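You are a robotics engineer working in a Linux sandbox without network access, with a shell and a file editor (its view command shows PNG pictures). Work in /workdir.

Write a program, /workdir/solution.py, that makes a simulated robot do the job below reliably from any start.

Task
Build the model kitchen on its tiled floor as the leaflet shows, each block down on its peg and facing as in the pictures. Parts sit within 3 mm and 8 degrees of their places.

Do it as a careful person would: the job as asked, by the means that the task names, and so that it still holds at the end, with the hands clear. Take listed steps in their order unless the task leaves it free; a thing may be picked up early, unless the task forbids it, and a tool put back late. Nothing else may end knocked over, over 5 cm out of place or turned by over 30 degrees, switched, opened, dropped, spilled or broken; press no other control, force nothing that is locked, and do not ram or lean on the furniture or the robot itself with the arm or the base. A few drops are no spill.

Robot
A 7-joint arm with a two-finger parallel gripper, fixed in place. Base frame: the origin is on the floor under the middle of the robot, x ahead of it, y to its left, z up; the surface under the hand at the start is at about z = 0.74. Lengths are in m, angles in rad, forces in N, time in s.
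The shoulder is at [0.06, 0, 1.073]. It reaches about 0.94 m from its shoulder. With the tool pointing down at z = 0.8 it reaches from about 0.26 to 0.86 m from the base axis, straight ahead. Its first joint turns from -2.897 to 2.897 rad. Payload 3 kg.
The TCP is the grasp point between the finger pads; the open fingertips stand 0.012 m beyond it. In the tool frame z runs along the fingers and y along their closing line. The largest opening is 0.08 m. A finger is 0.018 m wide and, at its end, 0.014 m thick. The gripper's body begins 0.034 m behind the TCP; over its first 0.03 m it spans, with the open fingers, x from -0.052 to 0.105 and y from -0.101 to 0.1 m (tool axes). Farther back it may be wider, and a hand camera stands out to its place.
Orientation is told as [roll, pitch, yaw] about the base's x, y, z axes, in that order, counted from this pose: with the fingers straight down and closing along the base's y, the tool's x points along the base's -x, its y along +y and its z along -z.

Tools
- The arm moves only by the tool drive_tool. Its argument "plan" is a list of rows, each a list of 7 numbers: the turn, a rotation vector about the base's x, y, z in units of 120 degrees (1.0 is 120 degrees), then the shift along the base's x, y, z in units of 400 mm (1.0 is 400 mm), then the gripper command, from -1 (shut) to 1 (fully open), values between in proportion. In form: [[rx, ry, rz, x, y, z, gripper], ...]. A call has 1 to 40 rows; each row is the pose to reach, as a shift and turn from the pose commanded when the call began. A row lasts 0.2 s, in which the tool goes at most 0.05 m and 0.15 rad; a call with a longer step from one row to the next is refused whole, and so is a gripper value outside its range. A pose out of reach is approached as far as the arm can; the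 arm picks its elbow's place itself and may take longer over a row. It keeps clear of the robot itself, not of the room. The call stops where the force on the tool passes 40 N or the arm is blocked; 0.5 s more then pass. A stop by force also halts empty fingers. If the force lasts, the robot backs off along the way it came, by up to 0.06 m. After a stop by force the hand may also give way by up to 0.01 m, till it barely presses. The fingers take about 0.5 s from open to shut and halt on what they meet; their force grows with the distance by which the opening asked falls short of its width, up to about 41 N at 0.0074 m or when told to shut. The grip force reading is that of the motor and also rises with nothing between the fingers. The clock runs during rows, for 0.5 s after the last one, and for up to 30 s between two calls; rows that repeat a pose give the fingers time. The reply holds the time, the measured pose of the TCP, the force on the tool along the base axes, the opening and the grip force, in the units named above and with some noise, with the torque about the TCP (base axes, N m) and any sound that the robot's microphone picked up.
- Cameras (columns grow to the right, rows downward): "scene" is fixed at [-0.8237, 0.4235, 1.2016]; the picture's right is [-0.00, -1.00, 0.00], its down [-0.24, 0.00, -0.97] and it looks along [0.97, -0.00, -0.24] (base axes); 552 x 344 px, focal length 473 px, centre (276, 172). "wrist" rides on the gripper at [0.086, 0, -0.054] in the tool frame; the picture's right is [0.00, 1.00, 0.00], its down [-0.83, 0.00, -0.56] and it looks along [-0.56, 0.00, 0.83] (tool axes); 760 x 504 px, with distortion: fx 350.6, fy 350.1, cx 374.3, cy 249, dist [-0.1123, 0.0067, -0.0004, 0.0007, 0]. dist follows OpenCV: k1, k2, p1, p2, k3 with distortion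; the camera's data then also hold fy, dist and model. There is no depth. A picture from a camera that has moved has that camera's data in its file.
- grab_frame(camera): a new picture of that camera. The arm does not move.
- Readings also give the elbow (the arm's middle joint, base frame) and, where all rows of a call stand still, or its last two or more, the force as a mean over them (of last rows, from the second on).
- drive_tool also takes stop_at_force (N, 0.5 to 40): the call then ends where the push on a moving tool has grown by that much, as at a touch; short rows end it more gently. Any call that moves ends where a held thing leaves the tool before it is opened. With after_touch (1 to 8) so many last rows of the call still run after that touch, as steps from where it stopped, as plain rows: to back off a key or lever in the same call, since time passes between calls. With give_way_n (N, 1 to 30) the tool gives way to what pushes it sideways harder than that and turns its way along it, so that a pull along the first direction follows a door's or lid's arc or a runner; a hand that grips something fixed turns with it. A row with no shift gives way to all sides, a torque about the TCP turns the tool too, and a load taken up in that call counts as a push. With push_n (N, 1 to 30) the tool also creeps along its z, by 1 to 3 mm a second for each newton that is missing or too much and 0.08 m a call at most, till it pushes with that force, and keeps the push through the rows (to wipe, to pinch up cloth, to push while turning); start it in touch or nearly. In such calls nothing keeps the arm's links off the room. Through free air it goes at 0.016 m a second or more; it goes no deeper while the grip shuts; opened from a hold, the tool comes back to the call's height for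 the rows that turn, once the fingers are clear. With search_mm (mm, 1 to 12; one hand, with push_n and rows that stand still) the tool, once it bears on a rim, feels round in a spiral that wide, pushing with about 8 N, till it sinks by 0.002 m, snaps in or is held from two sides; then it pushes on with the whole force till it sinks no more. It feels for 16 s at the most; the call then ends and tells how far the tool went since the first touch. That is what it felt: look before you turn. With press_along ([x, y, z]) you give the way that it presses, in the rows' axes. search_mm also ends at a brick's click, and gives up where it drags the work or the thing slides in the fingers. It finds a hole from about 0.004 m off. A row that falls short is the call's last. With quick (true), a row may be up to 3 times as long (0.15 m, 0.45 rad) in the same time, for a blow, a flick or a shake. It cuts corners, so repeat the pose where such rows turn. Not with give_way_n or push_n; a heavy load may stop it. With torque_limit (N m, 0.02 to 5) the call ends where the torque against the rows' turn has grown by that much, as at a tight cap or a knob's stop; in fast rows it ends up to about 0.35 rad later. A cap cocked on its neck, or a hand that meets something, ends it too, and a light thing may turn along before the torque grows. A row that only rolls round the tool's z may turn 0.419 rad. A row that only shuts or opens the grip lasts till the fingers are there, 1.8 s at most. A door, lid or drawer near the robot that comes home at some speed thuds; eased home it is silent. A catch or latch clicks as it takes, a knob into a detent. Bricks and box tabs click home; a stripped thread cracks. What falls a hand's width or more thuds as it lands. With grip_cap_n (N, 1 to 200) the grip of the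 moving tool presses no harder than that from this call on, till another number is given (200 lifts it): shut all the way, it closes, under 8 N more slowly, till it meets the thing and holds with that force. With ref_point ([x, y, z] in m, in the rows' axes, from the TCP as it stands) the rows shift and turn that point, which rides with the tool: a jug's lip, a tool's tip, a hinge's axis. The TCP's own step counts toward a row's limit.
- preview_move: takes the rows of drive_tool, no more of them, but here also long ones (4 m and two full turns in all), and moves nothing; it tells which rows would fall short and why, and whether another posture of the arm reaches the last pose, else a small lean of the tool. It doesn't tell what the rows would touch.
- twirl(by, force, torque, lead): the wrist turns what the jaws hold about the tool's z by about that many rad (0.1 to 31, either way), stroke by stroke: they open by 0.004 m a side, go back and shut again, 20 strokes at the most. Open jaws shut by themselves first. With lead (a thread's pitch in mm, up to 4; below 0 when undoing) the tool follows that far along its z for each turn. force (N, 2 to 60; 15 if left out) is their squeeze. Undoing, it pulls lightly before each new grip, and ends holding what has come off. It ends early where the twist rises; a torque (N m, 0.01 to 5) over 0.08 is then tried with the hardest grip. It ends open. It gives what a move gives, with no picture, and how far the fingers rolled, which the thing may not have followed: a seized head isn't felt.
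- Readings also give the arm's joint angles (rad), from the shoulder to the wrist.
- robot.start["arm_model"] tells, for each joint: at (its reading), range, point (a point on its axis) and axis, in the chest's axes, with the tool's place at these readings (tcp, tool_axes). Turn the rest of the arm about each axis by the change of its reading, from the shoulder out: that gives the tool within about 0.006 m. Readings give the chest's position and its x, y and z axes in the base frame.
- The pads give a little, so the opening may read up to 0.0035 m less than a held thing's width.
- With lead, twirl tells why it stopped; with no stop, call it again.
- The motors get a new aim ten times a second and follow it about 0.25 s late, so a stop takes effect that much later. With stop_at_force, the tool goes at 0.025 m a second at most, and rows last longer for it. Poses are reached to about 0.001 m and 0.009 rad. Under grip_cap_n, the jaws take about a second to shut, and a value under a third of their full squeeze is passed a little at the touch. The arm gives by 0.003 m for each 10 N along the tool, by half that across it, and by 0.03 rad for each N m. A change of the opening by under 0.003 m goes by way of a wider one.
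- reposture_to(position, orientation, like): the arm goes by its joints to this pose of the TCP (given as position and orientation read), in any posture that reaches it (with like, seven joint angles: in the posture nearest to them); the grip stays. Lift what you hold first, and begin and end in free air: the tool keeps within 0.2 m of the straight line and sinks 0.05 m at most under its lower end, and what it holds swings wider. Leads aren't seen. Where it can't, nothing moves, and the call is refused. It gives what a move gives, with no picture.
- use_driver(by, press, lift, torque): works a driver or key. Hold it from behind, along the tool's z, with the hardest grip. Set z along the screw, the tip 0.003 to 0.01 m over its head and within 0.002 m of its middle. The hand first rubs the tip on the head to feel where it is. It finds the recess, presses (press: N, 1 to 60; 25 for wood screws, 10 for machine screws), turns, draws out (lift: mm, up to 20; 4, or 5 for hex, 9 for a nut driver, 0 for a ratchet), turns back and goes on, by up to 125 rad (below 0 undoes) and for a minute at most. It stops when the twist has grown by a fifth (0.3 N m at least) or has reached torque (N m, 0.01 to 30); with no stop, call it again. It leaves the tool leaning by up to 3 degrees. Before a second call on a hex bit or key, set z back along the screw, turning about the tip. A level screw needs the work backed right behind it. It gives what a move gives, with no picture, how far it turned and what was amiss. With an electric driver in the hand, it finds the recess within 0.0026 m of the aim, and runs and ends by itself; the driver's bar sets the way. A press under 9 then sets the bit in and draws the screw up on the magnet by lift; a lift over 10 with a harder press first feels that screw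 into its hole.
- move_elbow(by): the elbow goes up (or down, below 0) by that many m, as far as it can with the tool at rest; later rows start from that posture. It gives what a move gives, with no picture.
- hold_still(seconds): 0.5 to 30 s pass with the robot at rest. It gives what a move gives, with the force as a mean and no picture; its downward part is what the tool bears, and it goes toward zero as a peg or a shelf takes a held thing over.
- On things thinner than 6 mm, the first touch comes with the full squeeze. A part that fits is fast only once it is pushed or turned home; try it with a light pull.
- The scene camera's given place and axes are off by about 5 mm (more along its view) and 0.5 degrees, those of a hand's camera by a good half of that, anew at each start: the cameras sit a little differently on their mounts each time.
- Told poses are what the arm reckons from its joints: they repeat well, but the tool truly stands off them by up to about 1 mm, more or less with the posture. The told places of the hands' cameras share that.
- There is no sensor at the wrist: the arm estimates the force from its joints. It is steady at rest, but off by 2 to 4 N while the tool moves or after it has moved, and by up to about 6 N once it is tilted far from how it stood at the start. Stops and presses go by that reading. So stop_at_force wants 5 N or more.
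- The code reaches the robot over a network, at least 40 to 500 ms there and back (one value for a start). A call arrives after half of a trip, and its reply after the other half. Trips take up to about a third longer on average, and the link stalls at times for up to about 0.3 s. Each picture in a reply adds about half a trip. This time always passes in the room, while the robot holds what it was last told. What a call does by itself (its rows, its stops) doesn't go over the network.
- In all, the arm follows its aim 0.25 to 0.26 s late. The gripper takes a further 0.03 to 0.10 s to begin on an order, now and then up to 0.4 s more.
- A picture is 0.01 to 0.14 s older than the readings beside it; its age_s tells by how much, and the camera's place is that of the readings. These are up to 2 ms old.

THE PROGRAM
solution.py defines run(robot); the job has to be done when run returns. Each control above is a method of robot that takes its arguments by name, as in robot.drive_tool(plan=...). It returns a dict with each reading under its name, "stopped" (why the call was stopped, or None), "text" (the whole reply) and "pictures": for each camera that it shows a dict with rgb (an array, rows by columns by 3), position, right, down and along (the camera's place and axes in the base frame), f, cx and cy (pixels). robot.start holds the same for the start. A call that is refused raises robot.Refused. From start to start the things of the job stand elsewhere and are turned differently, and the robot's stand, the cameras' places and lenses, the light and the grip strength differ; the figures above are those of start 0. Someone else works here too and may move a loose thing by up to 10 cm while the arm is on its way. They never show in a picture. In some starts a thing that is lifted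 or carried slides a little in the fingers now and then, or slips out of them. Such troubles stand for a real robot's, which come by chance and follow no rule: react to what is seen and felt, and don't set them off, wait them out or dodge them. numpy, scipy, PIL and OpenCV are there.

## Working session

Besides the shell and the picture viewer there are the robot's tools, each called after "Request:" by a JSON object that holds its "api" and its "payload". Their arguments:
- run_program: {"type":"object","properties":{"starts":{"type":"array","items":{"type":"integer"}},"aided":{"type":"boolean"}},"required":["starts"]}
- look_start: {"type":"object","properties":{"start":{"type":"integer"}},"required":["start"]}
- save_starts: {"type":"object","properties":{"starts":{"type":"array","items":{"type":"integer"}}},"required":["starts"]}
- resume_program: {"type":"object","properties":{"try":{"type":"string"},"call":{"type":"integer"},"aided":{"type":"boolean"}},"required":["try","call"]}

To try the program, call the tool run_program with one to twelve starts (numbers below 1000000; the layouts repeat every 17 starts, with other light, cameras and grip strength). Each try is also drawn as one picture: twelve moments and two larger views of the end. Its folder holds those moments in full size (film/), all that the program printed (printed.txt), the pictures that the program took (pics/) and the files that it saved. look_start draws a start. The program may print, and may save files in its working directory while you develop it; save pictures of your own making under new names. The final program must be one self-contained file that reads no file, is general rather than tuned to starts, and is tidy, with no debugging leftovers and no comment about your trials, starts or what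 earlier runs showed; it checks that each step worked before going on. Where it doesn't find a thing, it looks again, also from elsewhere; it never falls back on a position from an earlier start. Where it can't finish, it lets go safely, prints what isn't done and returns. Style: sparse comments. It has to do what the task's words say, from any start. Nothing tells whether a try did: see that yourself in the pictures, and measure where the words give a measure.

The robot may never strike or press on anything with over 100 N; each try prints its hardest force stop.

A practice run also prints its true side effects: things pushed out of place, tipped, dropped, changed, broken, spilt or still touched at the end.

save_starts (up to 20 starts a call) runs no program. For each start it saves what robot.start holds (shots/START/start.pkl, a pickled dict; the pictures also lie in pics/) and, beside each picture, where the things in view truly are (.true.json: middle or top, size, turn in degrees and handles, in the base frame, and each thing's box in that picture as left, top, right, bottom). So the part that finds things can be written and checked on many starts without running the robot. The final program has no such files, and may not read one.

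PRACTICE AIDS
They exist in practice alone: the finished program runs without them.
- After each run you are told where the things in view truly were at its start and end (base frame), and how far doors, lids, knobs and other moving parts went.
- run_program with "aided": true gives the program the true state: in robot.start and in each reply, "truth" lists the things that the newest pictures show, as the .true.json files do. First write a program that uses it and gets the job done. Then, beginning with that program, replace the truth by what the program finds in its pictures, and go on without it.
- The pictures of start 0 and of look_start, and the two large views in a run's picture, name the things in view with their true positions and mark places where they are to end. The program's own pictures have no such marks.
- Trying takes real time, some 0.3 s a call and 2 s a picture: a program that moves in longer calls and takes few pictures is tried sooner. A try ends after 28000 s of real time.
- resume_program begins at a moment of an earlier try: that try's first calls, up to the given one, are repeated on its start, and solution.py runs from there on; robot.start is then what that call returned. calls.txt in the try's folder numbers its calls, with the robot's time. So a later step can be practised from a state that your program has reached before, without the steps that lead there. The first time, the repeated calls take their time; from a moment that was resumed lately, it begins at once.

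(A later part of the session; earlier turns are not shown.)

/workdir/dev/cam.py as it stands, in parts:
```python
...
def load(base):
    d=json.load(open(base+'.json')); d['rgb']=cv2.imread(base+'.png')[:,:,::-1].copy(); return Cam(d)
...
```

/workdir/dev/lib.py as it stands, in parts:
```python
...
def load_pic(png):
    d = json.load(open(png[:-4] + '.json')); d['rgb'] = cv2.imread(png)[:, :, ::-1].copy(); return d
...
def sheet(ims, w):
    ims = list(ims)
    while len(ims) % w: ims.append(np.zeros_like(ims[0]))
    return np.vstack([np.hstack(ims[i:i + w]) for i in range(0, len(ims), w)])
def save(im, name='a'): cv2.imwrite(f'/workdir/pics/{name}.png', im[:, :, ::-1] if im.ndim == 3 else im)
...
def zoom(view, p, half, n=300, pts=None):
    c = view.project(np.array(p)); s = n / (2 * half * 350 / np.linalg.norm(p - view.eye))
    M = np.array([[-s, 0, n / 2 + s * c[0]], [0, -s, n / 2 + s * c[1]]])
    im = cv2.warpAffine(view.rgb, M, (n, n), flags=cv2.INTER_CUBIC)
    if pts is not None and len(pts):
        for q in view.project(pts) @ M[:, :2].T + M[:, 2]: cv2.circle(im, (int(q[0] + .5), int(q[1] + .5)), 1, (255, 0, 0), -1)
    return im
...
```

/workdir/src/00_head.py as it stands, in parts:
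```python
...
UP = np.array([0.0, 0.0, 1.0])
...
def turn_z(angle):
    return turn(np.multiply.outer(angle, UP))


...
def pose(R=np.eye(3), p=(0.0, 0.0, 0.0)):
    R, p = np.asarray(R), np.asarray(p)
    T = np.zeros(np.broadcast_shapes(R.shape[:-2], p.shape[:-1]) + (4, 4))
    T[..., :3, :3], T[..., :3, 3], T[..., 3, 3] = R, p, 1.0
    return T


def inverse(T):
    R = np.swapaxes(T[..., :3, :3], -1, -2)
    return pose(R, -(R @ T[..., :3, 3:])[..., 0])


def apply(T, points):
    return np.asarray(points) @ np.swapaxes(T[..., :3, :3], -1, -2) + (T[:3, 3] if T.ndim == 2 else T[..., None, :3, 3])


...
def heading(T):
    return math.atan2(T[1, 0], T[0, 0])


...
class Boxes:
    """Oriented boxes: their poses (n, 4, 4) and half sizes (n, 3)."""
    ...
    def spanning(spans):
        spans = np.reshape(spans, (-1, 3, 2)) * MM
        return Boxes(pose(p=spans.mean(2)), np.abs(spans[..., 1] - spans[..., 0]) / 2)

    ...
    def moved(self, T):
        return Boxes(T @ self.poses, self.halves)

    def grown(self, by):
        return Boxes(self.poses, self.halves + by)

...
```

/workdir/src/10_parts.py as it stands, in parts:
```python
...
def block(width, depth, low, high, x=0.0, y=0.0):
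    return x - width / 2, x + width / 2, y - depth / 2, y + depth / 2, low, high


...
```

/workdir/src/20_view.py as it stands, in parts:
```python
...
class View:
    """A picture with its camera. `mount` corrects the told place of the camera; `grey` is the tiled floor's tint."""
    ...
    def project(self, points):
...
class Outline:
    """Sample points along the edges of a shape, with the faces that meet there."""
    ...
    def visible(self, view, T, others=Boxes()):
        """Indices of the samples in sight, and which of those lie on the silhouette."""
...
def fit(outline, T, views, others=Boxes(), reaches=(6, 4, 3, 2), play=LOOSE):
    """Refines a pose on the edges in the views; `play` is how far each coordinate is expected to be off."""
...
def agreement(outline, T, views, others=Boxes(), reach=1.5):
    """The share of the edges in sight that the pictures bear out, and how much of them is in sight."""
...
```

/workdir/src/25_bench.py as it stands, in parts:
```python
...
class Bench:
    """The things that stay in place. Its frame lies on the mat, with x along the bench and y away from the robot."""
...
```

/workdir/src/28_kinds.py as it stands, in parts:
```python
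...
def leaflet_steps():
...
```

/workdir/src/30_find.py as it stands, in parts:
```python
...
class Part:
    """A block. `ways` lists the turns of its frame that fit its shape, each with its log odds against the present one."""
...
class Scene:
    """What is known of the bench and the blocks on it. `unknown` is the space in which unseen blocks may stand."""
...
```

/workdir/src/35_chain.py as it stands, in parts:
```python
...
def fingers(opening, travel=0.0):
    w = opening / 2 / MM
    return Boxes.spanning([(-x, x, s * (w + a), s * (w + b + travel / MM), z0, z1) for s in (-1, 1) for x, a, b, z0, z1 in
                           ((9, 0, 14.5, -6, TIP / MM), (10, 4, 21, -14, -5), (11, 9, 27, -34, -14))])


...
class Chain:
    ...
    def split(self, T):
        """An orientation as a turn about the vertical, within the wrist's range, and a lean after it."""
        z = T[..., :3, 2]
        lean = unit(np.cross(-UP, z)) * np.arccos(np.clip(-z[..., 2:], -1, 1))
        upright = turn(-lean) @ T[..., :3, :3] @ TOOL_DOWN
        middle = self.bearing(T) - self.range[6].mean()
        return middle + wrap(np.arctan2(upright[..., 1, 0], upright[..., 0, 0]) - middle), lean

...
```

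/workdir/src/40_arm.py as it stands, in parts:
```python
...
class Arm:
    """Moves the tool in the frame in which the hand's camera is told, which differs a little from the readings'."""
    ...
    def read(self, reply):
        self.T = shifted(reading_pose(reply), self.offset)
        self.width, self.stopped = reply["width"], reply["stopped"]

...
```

```bash
cd /workdir && grep '^#' runs/013_start0/log.txt | cut -c1-170 | sed -n '151,420p' | grep -v -e 'track' -e 'creep' -e 'locate share' -e '     refit' -e 'locate slot' | head -175
```

```text
# check_hold  =>  share 0.75 d [-0.7  0.4 -0.4] rot [ 0.1  1.2 -0. ]
# put (20.5,71.0,114.0 y0.0 t0.0) slot
# check_hold  =>  share 0.86 d [-0.8  0.4 -0.3] rot [ 0.2  0.8 -0. ]
# lower (19.8,70.1,114.4 y0.6 t0.5) => True (19.5,70.7,114.1 y0.6 t0.4)
# misfit <hood (19.8,70.1,114.4 y0.6 t0.5) riv0> slot  => (19.5,70.9,113.8 y0.7 t0.1) 0.7954 0.0012 
# inspect <oven (-388.5,243.1,10.1 y134.6 t0.4) riv1>
#     orient oven [-0.  19.7 30.  46.1 81. ]
# take <oven (-390.1,242.7,10.3 y138.8 t1.0) riv0> grasp(w40 c1.00 at[-6.  0. 24.] z[ 0.26  0.   -0.97] x[-1.   0.  -0.3])
# check_hold  =>  share 0.78 d [ 0.1  0.1 -0.1] rot [ 0.2  0.1 -0.1]
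# put (-36.5,62.0,68.0 y0.0 t0.0) slot
# check_hold  =>  share 0.76 d [ 0.   0.2 -0. ] rot [ 0.2  0.4 -0. ]
# lower (-36.5,62.2,68.2 y-0.0 t0.0) => True (-36.7,62.9,68.7 y0.2 t0.3)
# misfit <oven (-36.5,62.2,68.2 y-0.0 t0.0) riv0> slot  => (-36.2,63.0,67.6 y-0.2 t0.5) 0.7391 0.0013 
# inspect <coffee machine (-202.3,34.6,20.4 y78.0 t0.2) riv0>
#     orient coffee machine [ -0.   86.5  89.9  99.2 159.5]
# take <coffee machine (-203.4,35.5,19.6 y77.6 t0.6) riv0> grasp(w40 c1.00 at[ 6.  0. 24.] z[-0.26  0.   -0.97] x[ 1.   0.  -0.3])
# check_hold  =>  share 0.80 d [-1.1  0.5  0.1] rot [-0.1 -0.5 -0. ]
# put (77.5,62.0,68.0 y0.0 t0.0) slot
# check_hold  =>  share 0.83 d [-1.   0.5 -0. ] rot [-0.1 -0.3 -0.1]
# lower (77.2,61.8,68.2 y0.0 t0.2) => True (77.1,61.4,68.6 y0.1 t0.3)
# misfit <coffee machine (77.2,61.8,68.2 y0.0 t0.2) riv0> slot  => (76.7,61.9,67.4 y0.1 t0.3) 0.9484 0.0010 
# inspect <cupboard (-154.1,160.9,7.3 y-125.1 t0.3) riv4>
#     orient cupboard [-0.   2.5  5.4  6.3 14.5]
#     orient cupboard [-0.   6.8  7.7  9.  27.2]
#     orient cupboard [-0.  22.4 23.6 27.1 48. ]
# take <cupboard (-154.1,160.7,7.4 y-125.4 t0.4) riv0> grasp(w40 c1.00 at[-0.  0.  0.] z[ 0.  0. -1.] x[-1.  0. -0.])
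# check_hold  =>  share 0.85 d [-1.   0.4  0.8] rot [ 0.   1.6 -0. ]
# put (-36.5,62.0,125.0 y0.0 t0.0) slot
# check_hold  =>  share 0.78 d [-0.8  0.5  0.6] rot [ 0.1  1.2 -0.1]
# lower (-36.5,62.7,124.9 y-0.2 t0.3) => True (-36.5,63.0,125.4 y-0.1 t0.2)
# misfit <cupboard (-36.5,62.7,124.9 y-0.2 t0.3) riv0> slot  => (-36.6,62.8,125.0 y-0.3 t0.4) 0.7358 0.0010 
# inspect <cupboard (-445.3,101.7,6.9 y-162.2 t0.3) riv8>
#     orient cupboard [-0.  20.8 21.3 27.7 32.7]
# take <cupboard (-444.9,102.8,7.2 y17.7 t0.5) riv0> grasp(w40 c1.00 at[0. 0. 0.] z[ 0.  0. -1.] x[ 1. -0.  0.])
# check_hold  =>  share 0.83 d [-0.8  0.5  0.3] rot [-0.   1.5  0. ]
# put (77.5,62.0,125.0 y0.0 t0.0) slot
# check_hold  =>  share 0.85 d [-0.8  0.4  0.3] rot [-0.   1.3  0.1]
# lower (77.1,61.8,124.6 y0.0 t0.1) => True (77.2,62.0,125.2 y0.1 t0.5)
# misfit <cupboard (77.1,61.8,124.6 y0.0 t0.1) riv0> slot  => (77.3,62.3,124.7 y-0.0 t0.5) 0.7881 0.0014 
# inspect <fridge (386.1,-119.0,58.4 y-104.2 t0.1) riv0>
#     orient fridge [-0.  42.  42.5 44.2 55.4]
# take <fridge (387.6,-118.0,58.2 y-104.0 t0.5) riv0> grasp(w40 c1.00 at[ 0.  0. 58.] z[ 0.  0. -1.] x[ 1. -0.  0.])
# check_hold  =>  share 0.87 d [-0.   0.3 -0.2] rot [0.1 0.4 0. ]
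# put (-77.5,62.0,73.5 y0.0 t0.0) slot
# check_hold  =>  share 0.31 d [ 0.3  0.4 -0.3] rot [0.1 1.2 0. ]
# lower (-78.0,61.2,73.5 y0.1 t0.3) => True (-77.2,61.5,74.2 y0.3 t0.4)
# misfit <fridge (-78.0,61.2,73.5 y0.1 t0.3) riv0> slot  => (-79.9,61.8,73.7 y0.0 t2.3) 0.8569 0.0057 
# !! put the fridge does not sit right
# take <fridge (-79.9,61.8,73.7 y0.0 t2.3) riv0> grasp(w40 c1.00 at[-0.  0. 58.] z[ 0.  0. -1.] x[-1.  0. -0.])
# check_hold  =>  share 0.75 d [-0.4  0.3  0.3] rot [ 0.1  0.3 -0.1]
# put (-77.5,62.0,73.5 y0.0 t0.0) slot
# check_hold  =>  share 0.74 d [-0.4  0.3  0.3] rot [ 0.1  0.3 -0.1]
# lower (-77.5,62.1,73.7 y-0.0 t0.1) => True (-77.5,62.4,73.8 y-0.2 t0.4)
# misfit <fridge (-77.5,62.1,73.7 y-0.0 t0.1) riv0> slot  => (-76.3,62.5,73.6 y0.1 t0.1) 0.7019 0.0014 
# inspect <larder (315.0,-30.0,59.3 y-31.0 t0.2) riv0>
#     orient larder [-0.  35.8 36.2 45.1 48. ]
# take <larder (315.8,-29.0,59.2 y-31.9 t0.4) riv0> grasp(w40 c1.00 at[-0.  0. 58.] z[ 0.  0. -1.] x[-1.  0. -0.])
# check_hold  =>  share 0.93 d [-0.7  0.1  0.4] rot [0.3 0.5 0.1]
# put (-118.5,62.0,73.5 y0.0 t0.0) slot
# check_hold  =>  share 0.79 d [-0.6  0.1  0.1] rot [0.4 0.7 0.2]
# lower (-118.6,61.8,73.6 y-0.0 t0.1) => True (-119.1,61.7,74.5 y-0.0 t0.4)
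# misfit <larder (-118.6,61.8,73.6 y-0.0 t0.1) riv0> slot  => (-117.5,62.0,73.2 y0.1 t0.2) 0.7795 0.0013 
# inspect <larder (392.9,-1.9,59.1 y118.0 t0.1) riv0>
#     orient larder [-0.  34.7 35.1 40.3 48.7]
# take <larder (393.0,-3.2,59.0 y118.3 t0.5) riv0> grasp(w40 c1.00 at[ 1.  0. 63.] z[ 0.26  0.   -0.97] x[ 1.  -0.   0.3])
# check_hold  =>  share 0.94 d [-0.6  0.4 -0.2] rot [-0.   0.   0.2]
# put (118.5,62.0,73.5 y0.0 t0.0) slot
# check_hold  =>  share 0.89 d [-0.8  0.4 -0.1] rot [-0.   0.1  0.2]
# lower (118.4,61.5,73.0 y-0.0 t0.2) => True (117.9,61.6,73.2 y0.1 t0.2)
# misfit <larder (118.4,61.5,73.0 y-0.0 t0.2) riv0> slot  => (117.9,61.3,72.7 y-0.2 t0.2) 0.8411 0.0010 
# inspect <island unit (191.4,-2.9,10.5 y-170.4 t0.6) riv0>
#     orient island unit [ -0.   22.6  67.3  68.9 131.5]
# take <island unit (190.4,-5.3,9.3 y-170.4 t0.1) riv0> grasp(w50 c1.00 at[ 0.  5. 15.] z[ 0. -0. -1.] x[ 0.  1. -0.])
# check_hold  =>  share 0.69 d [0.2 0.3 0.4] rot [ 0.2  0.7 -0.1]
# put (239.8,-19.4,10.5 y90.0 t0.0) None
# check_hold  =>  share 0.63 d [0.1 0.3 0.4] rot [ 0.4  0.7 -0.3]
# lower (239.8,-19.4,10.5 y90.0 t0.0) => True (240.0,-19.1,10.9 y90.1 t0.4)
# take <island unit (239.7,-19.1,10.2 y89.9 t0.0) riv0> grasp(w50 c1.00 at[ 0. -0.  3.] z[ 0.  0. -1.] x[ 0. -1. -0.])
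# check_hold  =>  share 0.69 d [-1.3  0.4 -0.1] rot [ 0.   0.3 -0. ]
# put (-81.5,-50.0,25.5 y0.0 t0.0) slot
# check_hold  =>  share 0.73 d [-1.1  0.5  0. ] rot [ 0.1  1.1 -0.2]
# lower (-81.8,-50.1,26.1 y-0.1 t0.1) => True (-82.0,-50.3,26.0 y0.1 t0.5)
# misfit <island unit (-81.8,-50.1,26.1 y-0.1 t0.1) riv0> slot  => (-81.7,-49.7,25.0 y0.0 t0.2) 0.7749 0.0013 
# inspect <island unit (378.6,227.5,5.9 y167.0 t14.1) riv1>
#     orient island unit [-0.  14.4 15.2 27.  55.6]
# take <island unit (377.2,228.2,5.5 y166.8 t14.8) riv0> grasp(w50 c1.00 at[0. 3. 5.] z[ 0.   -0.5  -0.87] x[ 0.  -0.9  0.5])
# check_hold  =>  share 0.61 d [-1.5  0.3 -0.5] rot [-0.1  0.2 -0.2]
# put (-180.1,-79.6,10.5 y90.0 t0.0) None
# check_hold  =>  share 0.64 d [-1.2  0.3 -0.7] rot [-0.4 -0.2 -0.2]
# lower (-180.1,-79.6,10.5 y90.0 t0.0) => True (-180.3,-79.8,10.9 y89.9 t0.2)
# take <island unit (-179.8,-80.1,10.4 y90.0 t0.0) riv0> grasp(w14 c0.20 at[ 0.  0. 38.] z[ 0.  0. -1.] x[-0. -1.  0.])
# check_hold  =>  share 0.81 d [-1.5  0.3  0.9] rot [ 0.2  0.4 -0. ]
# put (-30.5,-50.0,25.5 y0.0 t0.0) slot
# check_hold  =>  share 0.83 d [-1.3  0.4  0.7] rot [0.1 0.2 0. ]
# lower (-30.8,-50.4,26.0 y-0.1 t0.3) => True (-30.6,-49.7,25.4 y-0.5 t0.4)
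# misfit <island unit (-30.8,-50.4,26.0 y-0.1 t0.3) riv0> slot  => (-30.5,-49.8,25.0 y-0.4 t0.5) 0.7924 0.0010 
# inspect <island unit (472.1,-12.2,5.9 y-0.1 t13.7) riv1>
#     orient island unit [-0.   9.  25.7 26.1 67.5]
# take <island unit (470.5,-12.1,5.9 y-0.4 t13.7) riv0> grasp(w46 c1.00 at[0. 0. 9.] z[ 0.  0. -1.] x[ 1. -0.  0.])
# check_hold  =>  share 0.78 d [-0.1  0.4 -0.2] rot [ 0.2  0.7 -0.3]
# put (20.5,-50.0,25.5 y0.0 t0.0) slot
# check_hold  =>  share 0.72 d [-0.   0.4 -0.2] rot [ 0.2  0.9 -0.4]
# lower (20.5,-50.6,25.8 y-0.1 t0.3) => True (20.3,-50.7,26.0 y-0.3 t0.4)
# misfit <island unit (20.5,-50.6,25.8 y-0.1 t0.3) riv0> slot  => (20.4,-50.1,24.9 y-0.4 t0.4) 0.9100 0.0013 
# take <island top (290.5,111.0,-9.4 y150.2 t0.0) riv0> grasp(w54 c0.50 at[53.  0.  8.] z[ 0.  0. -1.] x[ 1. -0.  0.])
# absent <scale (277.6,215.8,-13.3 y-130.0 t93.6) riv4>   => False 0.31 0.56
# check_hold  =>  share 0.85 d [-1.   0.3 -0. ] rot [-0.1  0.1  0.1]
# put (-30.5,-50.0,56.5 y0.0 t0.0) slot
# check_hold  =>  share 0.75 d [-1.1  0.8 -1.2] rot [-0.2 -0.9 -0.3]
# lower (-30.5,-50.5,57.0 y-0.3 t0.4) => True (-30.6,-51.1,57.3 y-0.2 t0.3)
# misfit <island top (-30.5,-50.5,57.0 y-0.3 t0.4) riv0> slot  => (-30.4,-50.5,56.0 y-0.5 t0.6) 0.9079 0.0013 
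# inspect <tap (412.6,67.3,-9.0 y-25.5 t1.5) riv23>
#     find_small 0.8234 <tap (410.4,65.7,-6.1 y2.6 t21.2) riv23>
# !! inspect the tap is not where it was
# recover 
#     find_small 1.3838 <tap (412.0,67.2,-9.0 y-25.4 t2.0) riv23>
# update  [ 0.17282058 -0.21341268] [0.65282058 0.26658732] => None missing []
# <scale (277.6,215.8,-13.3 y-130.0 t93.6) riv4>
# <tap (412.0,67.2,-9.0 y-25.4 t2.0) riv23>
# inspect <tap (412.0,67.2,-9.0 y-25.4 t2.0) riv23>
#     find_small 0.9697 <tap (412.0,66.8,-8.2 y-27.6 t4.6) riv23>
#     orient tap [-0.   6.1  6.2  6.4 16.9]
#     find_small 1.0549 <tap (412.1,66.9,-8.2 y-30.1 t0.6) riv23>
#     orient tap [-0.   7.8  8.1  9.1 22.1]
#     find_small 1.0523 <tap (411.9,67.1,-8.5 y-31.7 t1.4) riv23>
#     orient tap [-0.   7.9  9.3 10.7 29.8]
#     find_small 1.0689 <tap (411.9,67.0,-8.3 y-27.5 t2.7) riv23>
#     orient tap [-0.  11.1 11.6 14.1 33.5]
# take <tap (411.9,67.2,-8.7 y-32.0 t0.0) riv0> grasp(w14 c0.39 at[ 0. -0.  9.] z[ 0.  0. -1.] x[ 0. -1. -0.])
# check_hold  =>  share 0.63 d [ 0.9  0.4 -1.3] rot [ 0.  -1.3 -0. ]
# put (16.5,-65.0,68.0 y0.0 t0.0) slot
# check_hold  =>  share 0.74 d [-0.4  0.4 -0.7] rot [ 0.  -1.8 -0. ]
```

```bash
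cd /workdir && grep -n 'put (16.5' runs/013_start0/log.txt | head -2; awk '/put \(16.5/{f=1} f' runs/013_start0/log.txt | cut -c1-200 | head -50; cat dev/det.py; ls runs/013_start0 runs/013_start0/pics | head -20; du -sh runs; df -h /workdir | tail -1
```

```text
931:# put (16.5,-65.0,68.0 y0.0 t0.0) slot
# put (16.5,-65.0,68.0 y0.0 t0.0) slot
  513 t=1299 cpu=148 n=18  [0.4034, 0.2807, 0.8585] w 0.0134 F [1.0, -0.5, -1.1] q 0.4 0.1 0.3 2.6 -0.1 0.5 -0.0  
  514 pic 142
# check_hold  =>  share 0.74 d [-0.4  0.4 -0.7] rot [ 0.  -1.8 -0. ]
# locate slot   => (16.5,-65.2,68.4 y-0.4 t0.0) 
#     locate share [  0.66 537.  ]
  515 t=1301 cpu=148 n=3 {'stop_at_force': 8} [0.4035, 0.2808, 0.8509] w 0.0134 F [0.7, 0.3, -0.4] q 0.4 0.1 0.3 2.6 -0.1 0.5 -0.0  
  516 t=1302 cpu=148 n=1 {'stop_at_force': 8} [0.4033, 0.2799, 0.8509] w 0.0134 F [0.3, 0.7, -1.0] q 0.4 0.1 0.3 2.6 -0.1 0.5 -0.0  
  517 t=1304 cpu=148 n=10 {'stop_at_force': 7} [0.4035, 0.2801, 0.8469] w 0.0134 F [0.8, -0.9, 1.2] q 0.4 0.2 0.3 2.6 -0.1 0.5 -0.0 stopped in row 6: the force on the tool changed by as much as was as
  518 t=1306 cpu=148 n=7 {'stop_at_force': 7} [0.4035, 0.28, 0.8462] w 0.0134 F [-0.1, 0.4, -0.1] q 0.4 0.2 0.3 2.6 -0.1 0.5 -0.0 stopped in row 4: the force on the tool changed by as much as was aske
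  519 t=1308 cpu=148 n=7 {'stop_at_force': 7} [0.4035, 0.2798, 0.8421] w 0.0134 F [0.2, 0.6, -0.9] q 0.4 0.2 0.3 2.6 -0.1 0.5 -0.0 stopped in row 5: the force on the tool changed by as much as was ask
# lower (16.5,-65.2,68.4 y-0.4 t0.0) => True (16.9,-65.1,68.7 y-0.5 t0.4)
  520 t=1310 cpu=148 n=1  [0.4035, 0.2798, 0.8421] w 0.0256 F [0.2, 0.5, -1.3] q 0.4 0.2 0.3 2.6 -0.1 0.5 -0.0  
  521 t=1312 cpu=148 n=6  [0.4048, 0.2815, 0.902] w 0.0256 F [0.4, -0.7, -1.1] q 0.4 0.0 0.3 2.6 -0.0 0.6 -0.1  
  522 pic 143
# locate slot   => (16.6,-64.7,68.0 y-0.1 t0.2) 
#     locate share [  0.73 647.  ]
# misfit <tap (16.5,-65.2,68.4 y-0.4 t0.0) riv0> slot  => (17.1,-65.4,67.6 y-0.5 t0.9) 0.7064 0.0010 
# inspect <scale (277.6,215.8,-13.3 y-130.0 t93.6) riv4>
  523 t=1318 cpu=148 n=20  [0.7703, 0.2787, 0.8169] w 0.08 F [0.0, -0.1, -1.1] q 0.2 0.9 0.2 1.5 0.0 0.4 -0.5  
  524 pic 144
  525 t=1325 cpu=149 n=24  [0.7841, 0.3011, 0.8203] w 0.08 F [0.2, -0.2, -1.3] q 0.6 1.1 -0.4 1.0 0.2 1.1 1.5  
  526 pic 145
  527 t=1332 cpu=149 n=27  [0.7897, 0.2918, 0.8263] w 0.08 F [0.0, -0.2, -0.1] q 0.3 1.2 0.2 0.8 -0.1 1.2 -1.1  
  528 t=1335 cpu=149 n=10  [0.7912, 0.2888, 0.8203] w 0.08 F [0.4, 0.5, -1.6] q 0.2 1.2 0.3 0.7 -0.2 1.2 -2.0  
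  529 pic 146
#     find_small 0.8029 <scale (270.1,212.5,-10.3 y61.9 t108.8) riv4>
# !! inspect the scale is not where it was
  530 t=1339 cpu=150 n=7 {'stop_at_force': 8} [0.7913, 0.289, 0.8508] w 0.08 F [0.3, 0.1, -1.9] q 0.2 1.2 0.3 0.8 -0.2 1.3 -2.0  
# recover 
  531 t=1341 cpu=150 n=3  [0.7915, 0.2889, 0.9331] w 0.08 F [0.3, 0.7, -1.0] q 0.2 1.1 0.3 0.7 -0.2 1.4 -1.9  
  532 t=1348 cpu=150 n=26  [0.7327, 0.3462, 0.9816] w 0.08 F [-0.8, -0.1, -1.5] q 0.5 0.9 -0.1 0.9 0.1 1.5 0.8  
  533 t=1349 cpu=150 n=4  [0.7275, 0.3502, 0.9861] w 0.08 F [0.0, -0.3, -1.1] q 0.5 0.9 -0.1 0.9 0.1 1.5 1.0  
  534 pic 147
  535 t=1355 cpu=150 n=17  [0.7105, 0.2798, 0.9832] w 0.08 F [0.7, 0.2, -0.9] q 0.5 0.7 -0.0 1.3 -0.2 1.3 -0.2  
  536 pic 148
  537 t=1358 cpu=150 n=8  [0.7618, 0.2238, 0.9841] w 0.08 F [-0.1, 0.4, -0.4] q 0.3 0.8 0.1 1.1 -0.1 1.4 -0.8  
  538 pic 149
  539 t=1363 cpu=150 n=16  [0.8345, 0.2291, 0.9862] w 0.08 F [0.2, 0.2, -1.2] q 0.2 1.0 0.2 0.8 -0.3 1.3 -2.0  
  540 pic 150
  541 t=1367 cpu=151 n=11  [0.7622, 0.3239, 0.9567] w 0.08 F [1.2, -0.1, -0.3] q 0.6 0.9 -0.0 1.0 -0.6 1.3 -1.2  
  542 pic 151
#     find_small 1.3241 <scale (273.7,213.9,-13.1 y-138.9 t170.7) riv4>
#     find_small 0.8925 <scale (199.0,429.4,-13.2 y-89.8 t177.5) riv4>
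# update  [ 0.03792071 -0.06487179] [0.51792071 0.41512821] => None missing []
# <scale (273.7,213.9,-13.1 y-138.9 t170.7) riv4>
# inspect <scale (273.7,213.9,-13.1 y-138.9 t170.7) riv4>
  543 t=1376 cpu=153 n=20  [0.7675, 0.2798, 0.817] w 0.08 F [0.3, 0.4, -0.8] q 0.2 0.9 0.2 1.5 0.0 0.4 -0.5  
  544 pic 152
  545 t=1382 cpu=153 n=24  [0.7793, 0.3024, 0.8211] w 0.08 F [0.9, -1.1, -0.6] q 0.6 1.1 -0.4 1.0 0.2 1.1 1.5  
exec(open('dev/lib.py').read())
KINDS={s.kind.name:s.kind for s in leaflet_steps()}
def bench_of(s):
    L=survey(s); V=L['views']; g=floor_grey(V[:4],L['floor'])
    for v in V: v.grey=g
    b=Bench(V[:4],L['floor'],np.array([.06,0,1.07])); b.find_leaflet(V[3:5]); b.find_surroundings(V)
    return b,V
def true_err(s,part):
    c=part.boxes.corners(); l=apply(inverse(part.T),c); mid=apply(part.T,(l.min(0)+l.max(0))/2)
    return min([np.linalg.norm(np.array(t['centre'])-part.centre) for t in truth(s) if kind_of(t)==part.kind.name]+[1])
def draw(v,parts):
    im=v.rgb.copy()
    for p in parts:
        for q in v.project(apply(p.T,p.kind.outline.points[p.kind.outline.visible(v,p.T)[0]])): cv2.circle(im,(int(q[0]+.5),int(q[1]+.5)),0,(255,0,0),-1)
    return im
if __name__=='__main__':
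  for s in map(int,sys.argv[1:]):
    t0=time.time(); b,V=bench_of(s)
    S=Search(b,V,(-.72,-.24),(.78,.42))
    kinds=[x.kind for x in leaflet_steps() if x.kind not in (TAP,SCALE)]
    F=S.find(kinds,[])
    for p in F: kinds.remove(p.kind)
    print(s,f'{time.time()-t0:.0f}s trays',len(b.trays),'missing',[k.name for k in kinds],' '.join(f'{p.kind.name[:3]}{rate(p,V,solids([q for q in F if q is not p]))*100:.0f}/{p.colour*100:.0f}'+('!' if true_err(s,p)>.01 and p.kind is not ISLAND_TOP else '') for p in F),flush=True)
    pickle.dump([(p.kind.name,p.T) for p in F],open(f'/tmp/det{s}.pkl','wb'))
runs/013_start0:
calls.txt
film
film.png
log.pkl
log.txt
pics
printed.txt
solution.py

runs/013_start0/pics:
000_scene.json
000_scene.png
000_wrist.json
000_wrist.png
002_wrist.json
002_wrist.png
005_wrist.json
005_wrist.png
009_wrist.json
967M	runs
/dev/vda        252G  2.5G   79G   3% /
```

```bash
cd /workdir && cat > dev/runlib.py <<'EOF'
exec(open('/workdir/dev/lib.py').read())
KINDS={s.kind.name:s.kind for s in leaflet_steps()}
class Run:
    """pictures and states of a logged run; picture numbers as in log.txt (1-based)"""
    def __init__(s,name):
        s.dir=glob.glob(f'/workdir/runs/{name}')[0]; s.L=pickle.load(open(s.dir+'/log.pkl','rb'))
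        s.files=[f for f in sorted(glob.glob(s.dir+'/pics/*wrist.png'),key=lambda f:int(f.split('/')[-1].split('_')[0]))][1:]
        s.bench=Bench.__new__(Bench)
        for k,v in s.L['bench'].items(): setattr(s.bench,k,Boxes(*v) if isinstance(v,tuple) else v)
        s.states={st['pic']:st for st in s.L['states']}
    def view(s,n):
        return View(load_pic(s.files[n-1]),s.L['mount'],fingers(s.states[n]['width']).moved(inverse(s.L['camera'])),s.L['grey'])
    def scene(s,n):
        sc=Scene(); sc.bench=copy.copy(s.bench); st=s.states[n]
        if st['floor'] is not None: sc.bench.floor=st['floor']
        for name,T,slot,ways,insp in st['parts']:
            p=Part(KINDS[name],T); p.slot=None if slot is None else sc.slots[slot]; p.ways=ways; p.inspected=insp; sc.parts.append(p)
        return sc
    def part(s,sc,name,k=0): return [p for p in sc.parts if p.kind.name==name][k]
    def arm(s,n):
        st=int(s.dir.split('start')[1].split('_')[0])
        class R: start=pickle.load(open(f'/workdir/shots/{st%17}/start.pkl','rb'))
        a=Arm(R); a.camera,a.mount,a.grey,a.T,a.width=s.L['camera'],s.L['mount'],s.L['grey'],s.states[n]['T'],s.states[n]['width']; return a
    def fmt(s,T):
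        L=inverse(s.bench.floor)@T
        return f'({L[0,3]*1000:.1f},{L[1,3]*1000:.1f},{L[2,3]*1000:.1f} y{math.degrees(heading(L)):.1f} t{math.degrees(math.acos(np.clip(L[2,2],-1,1))):.1f})'
def outline_pts(v,kind,T,others=Boxes()): return apply(T,kind.outline.points[kind.outline.visible(v,T,others)[0]])
def cover_zoom(v,p,half,n=300):
    w=copy.copy(v); w.rgb=np.uint8([[0,0,0],[255,255,255],[200,140,60],[0,150,60]])[v.cover]; return zoom(w,p,half,n)
EOF
cat > /tmp/a.py <<'EOF'
exec(open('/workdir/dev/runlib.py').read())
ims=[]
for name,n0,ns in (('013_start0',144,(144,145,146,147,149,150)),):
    R=Run(name); sc=R.scene(n0); p=R.part(sc,'scale')
    V=[R.view(n) for n in ns]
    ims+=[zoom(v,p.centre,.035,210) for v in V]+[cover_zoom(v,p.centre,.035,210) for v in V]
os.system("grep -m14 -A14 'inspect <scale' /workdir/runs/013_start5/log.txt | grep -e pic -e '#' | head -14")
R=Run('013_start5')
n0=min(n for n,st in R.states.items() if st['parts']); sc=R.scene(n0); p=R.part(sc,'scale'); print(n0)
pickle.dump(ims,open('/tmp/ims.pkl','wb'))
for n0 in range(n0,60):
    v=R.view(n0)
    if np.linalg.norm(v.project(p.centre)-v.centre)<10: break
V=[R.view(n) for n in range(n0,n0+6)]
ims+=[zoom(v,p.centre,.035,210) for v in V]+[cover_zoom(v,p.centre,.035,210) for v in V]
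save(sheet(ims,6))
EOF
python3 /tmp/a.py
```

```text
# inspect <scale (94.6,212.4,-21.4 y176.1 t2.0) riv4>
  62 pic 25
  64 pic 26
  66 pic 27
#     find_small 0.6439 <scale (96.2,218.7,-10.2 y-128.1 t161.8) riv4>
# !! inspect the scale is not where it was
# recover 
  71 pic 28
# inspect <scale (95.4,211.9,-21.4 y175.6 t0.9) riv4>
  81 pic 33
  83 pic 34
  85 pic 35
#     find_small 0.5713 <scale (94.3,217.0,-12.9 y35.8 t90.6) riv4>
# !! inspect the scale is not where it was
20
```

View /workdir/pics/a.png

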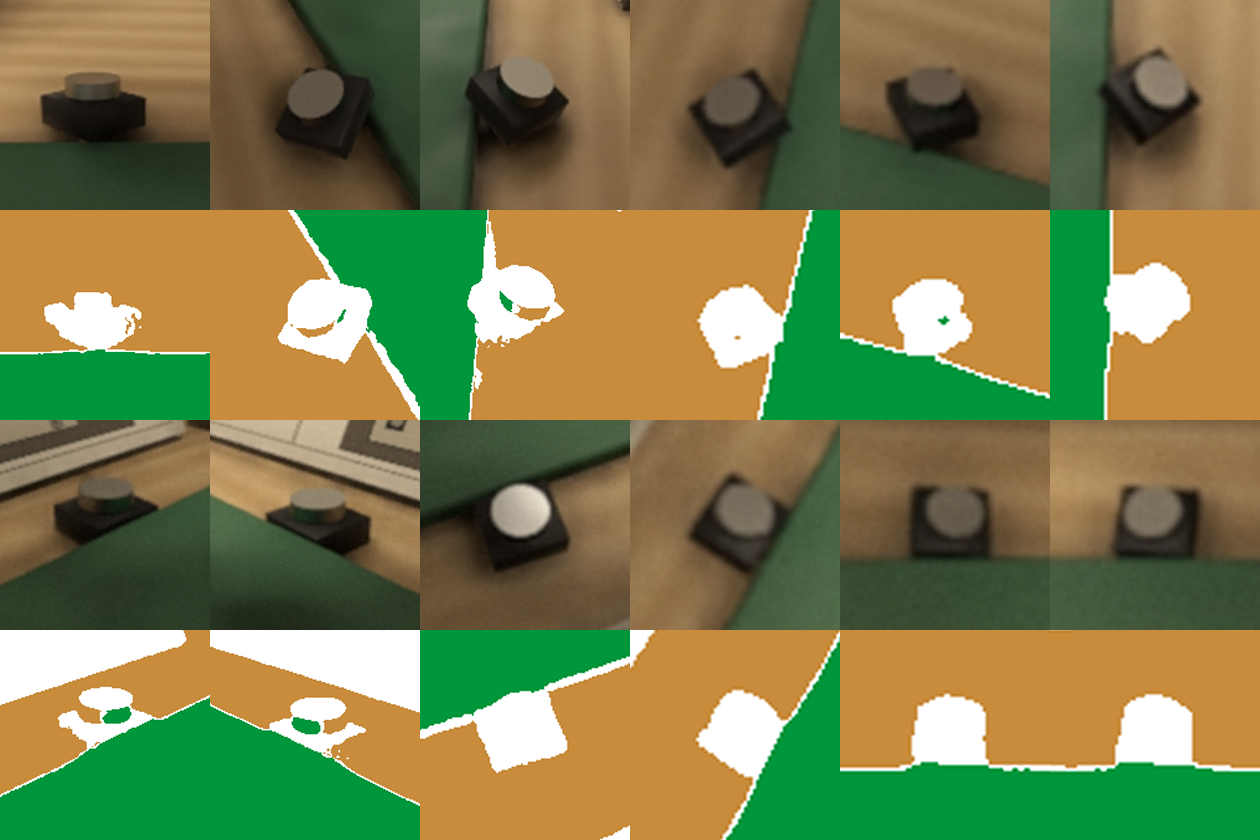

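```bash
cd /workdir && cat > /tmp/a.py <<'EOF'
exec(open('/workdir/dev/runlib.py').read())
def rim(r,z,n=16):
    P=[(r*math.cos(a),r*math.sin(a),z) for a in np.arange(n+1)*2*math.pi/n]
    return [(a,b,UP,False) for a,b in zip(P,P[1:])]
R=Run('013_start0'); sc=R.scene(144); V=[R.view(n) for n in (144,145,146,147,148,149,150,151)]
oth=sc.bench.mat.grown(-.001)
T0=sc.bench.floor@pose(turn_z(math.radians(-135)),(.2755,.215,-.016))
best=[]
for w,h in itertools.product((22,23,24,25),(8,9,10,11,12)):
  for r,z in itertools.product((8.5,9.5),(15,16.5,18)):
    O=Outline(Boxes.spanning(block(w,w,-h/2,h/2)),.002,rim(r,z-h/2)); O.solid=Boxes.spanning([block(w,w,-h/2,h/2),block(13,13,0,z-h/2)]).grown(-.0003)
    T=fit(O,T0,V,oth,(10,7,5,3,2),np.repeat([.006,.3],3)); best.append((agreement(O,T,V,oth,1.0)[0],w,h,r,z,T,O))
best.sort(key=lambda b:-b[0])
for b in best[:8]: print(np.round(b[:5],3),R.fmt(b[5]))
T,O=best[0][5:]
save(sheet([zoom(v,T[:3,3],.025,315,apply(T,O.points[O.visible(v,T,oth)[0]])) for v in V[:4]]+[zoom(v,T[:3,3],.025,315) for v in V[:4]],4))
EOF
python3 /tmp/a.py
```

```text
[ 0.628 25.     8.     9.5   15.   ] (274.0,213.4,-13.6 y-140.0 t19.3)
[ 0.62 24.    9.    8.5  15.  ] (274.0,213.5,-13.2 y-139.4 t16.9)
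[ 0.619 24.    10.     9.5   16.5  ] (274.0,213.3,-13.8 y-139.1 t19.1)
[ 0.619 25.     9.     9.5   15.   ] (274.1,213.6,-13.4 y-140.1 t19.1)
[ 0.612 24.    10.     9.5   15.   ] (274.1,213.5,-13.1 y-139.2 t19.1)
[ 0.611 24.     9.     9.5   15.   ] (274.0,213.5,-13.3 y-139.9 t19.1)
[ 0.61 24.   10.    8.5  16.5 ] (274.0,213.3,-13.7 y-138.9 t17.4)
[ 0.609 24.    10.     8.5   15.   ] (274.1,213.5,-13.0 y-138.5 t16.4)
```

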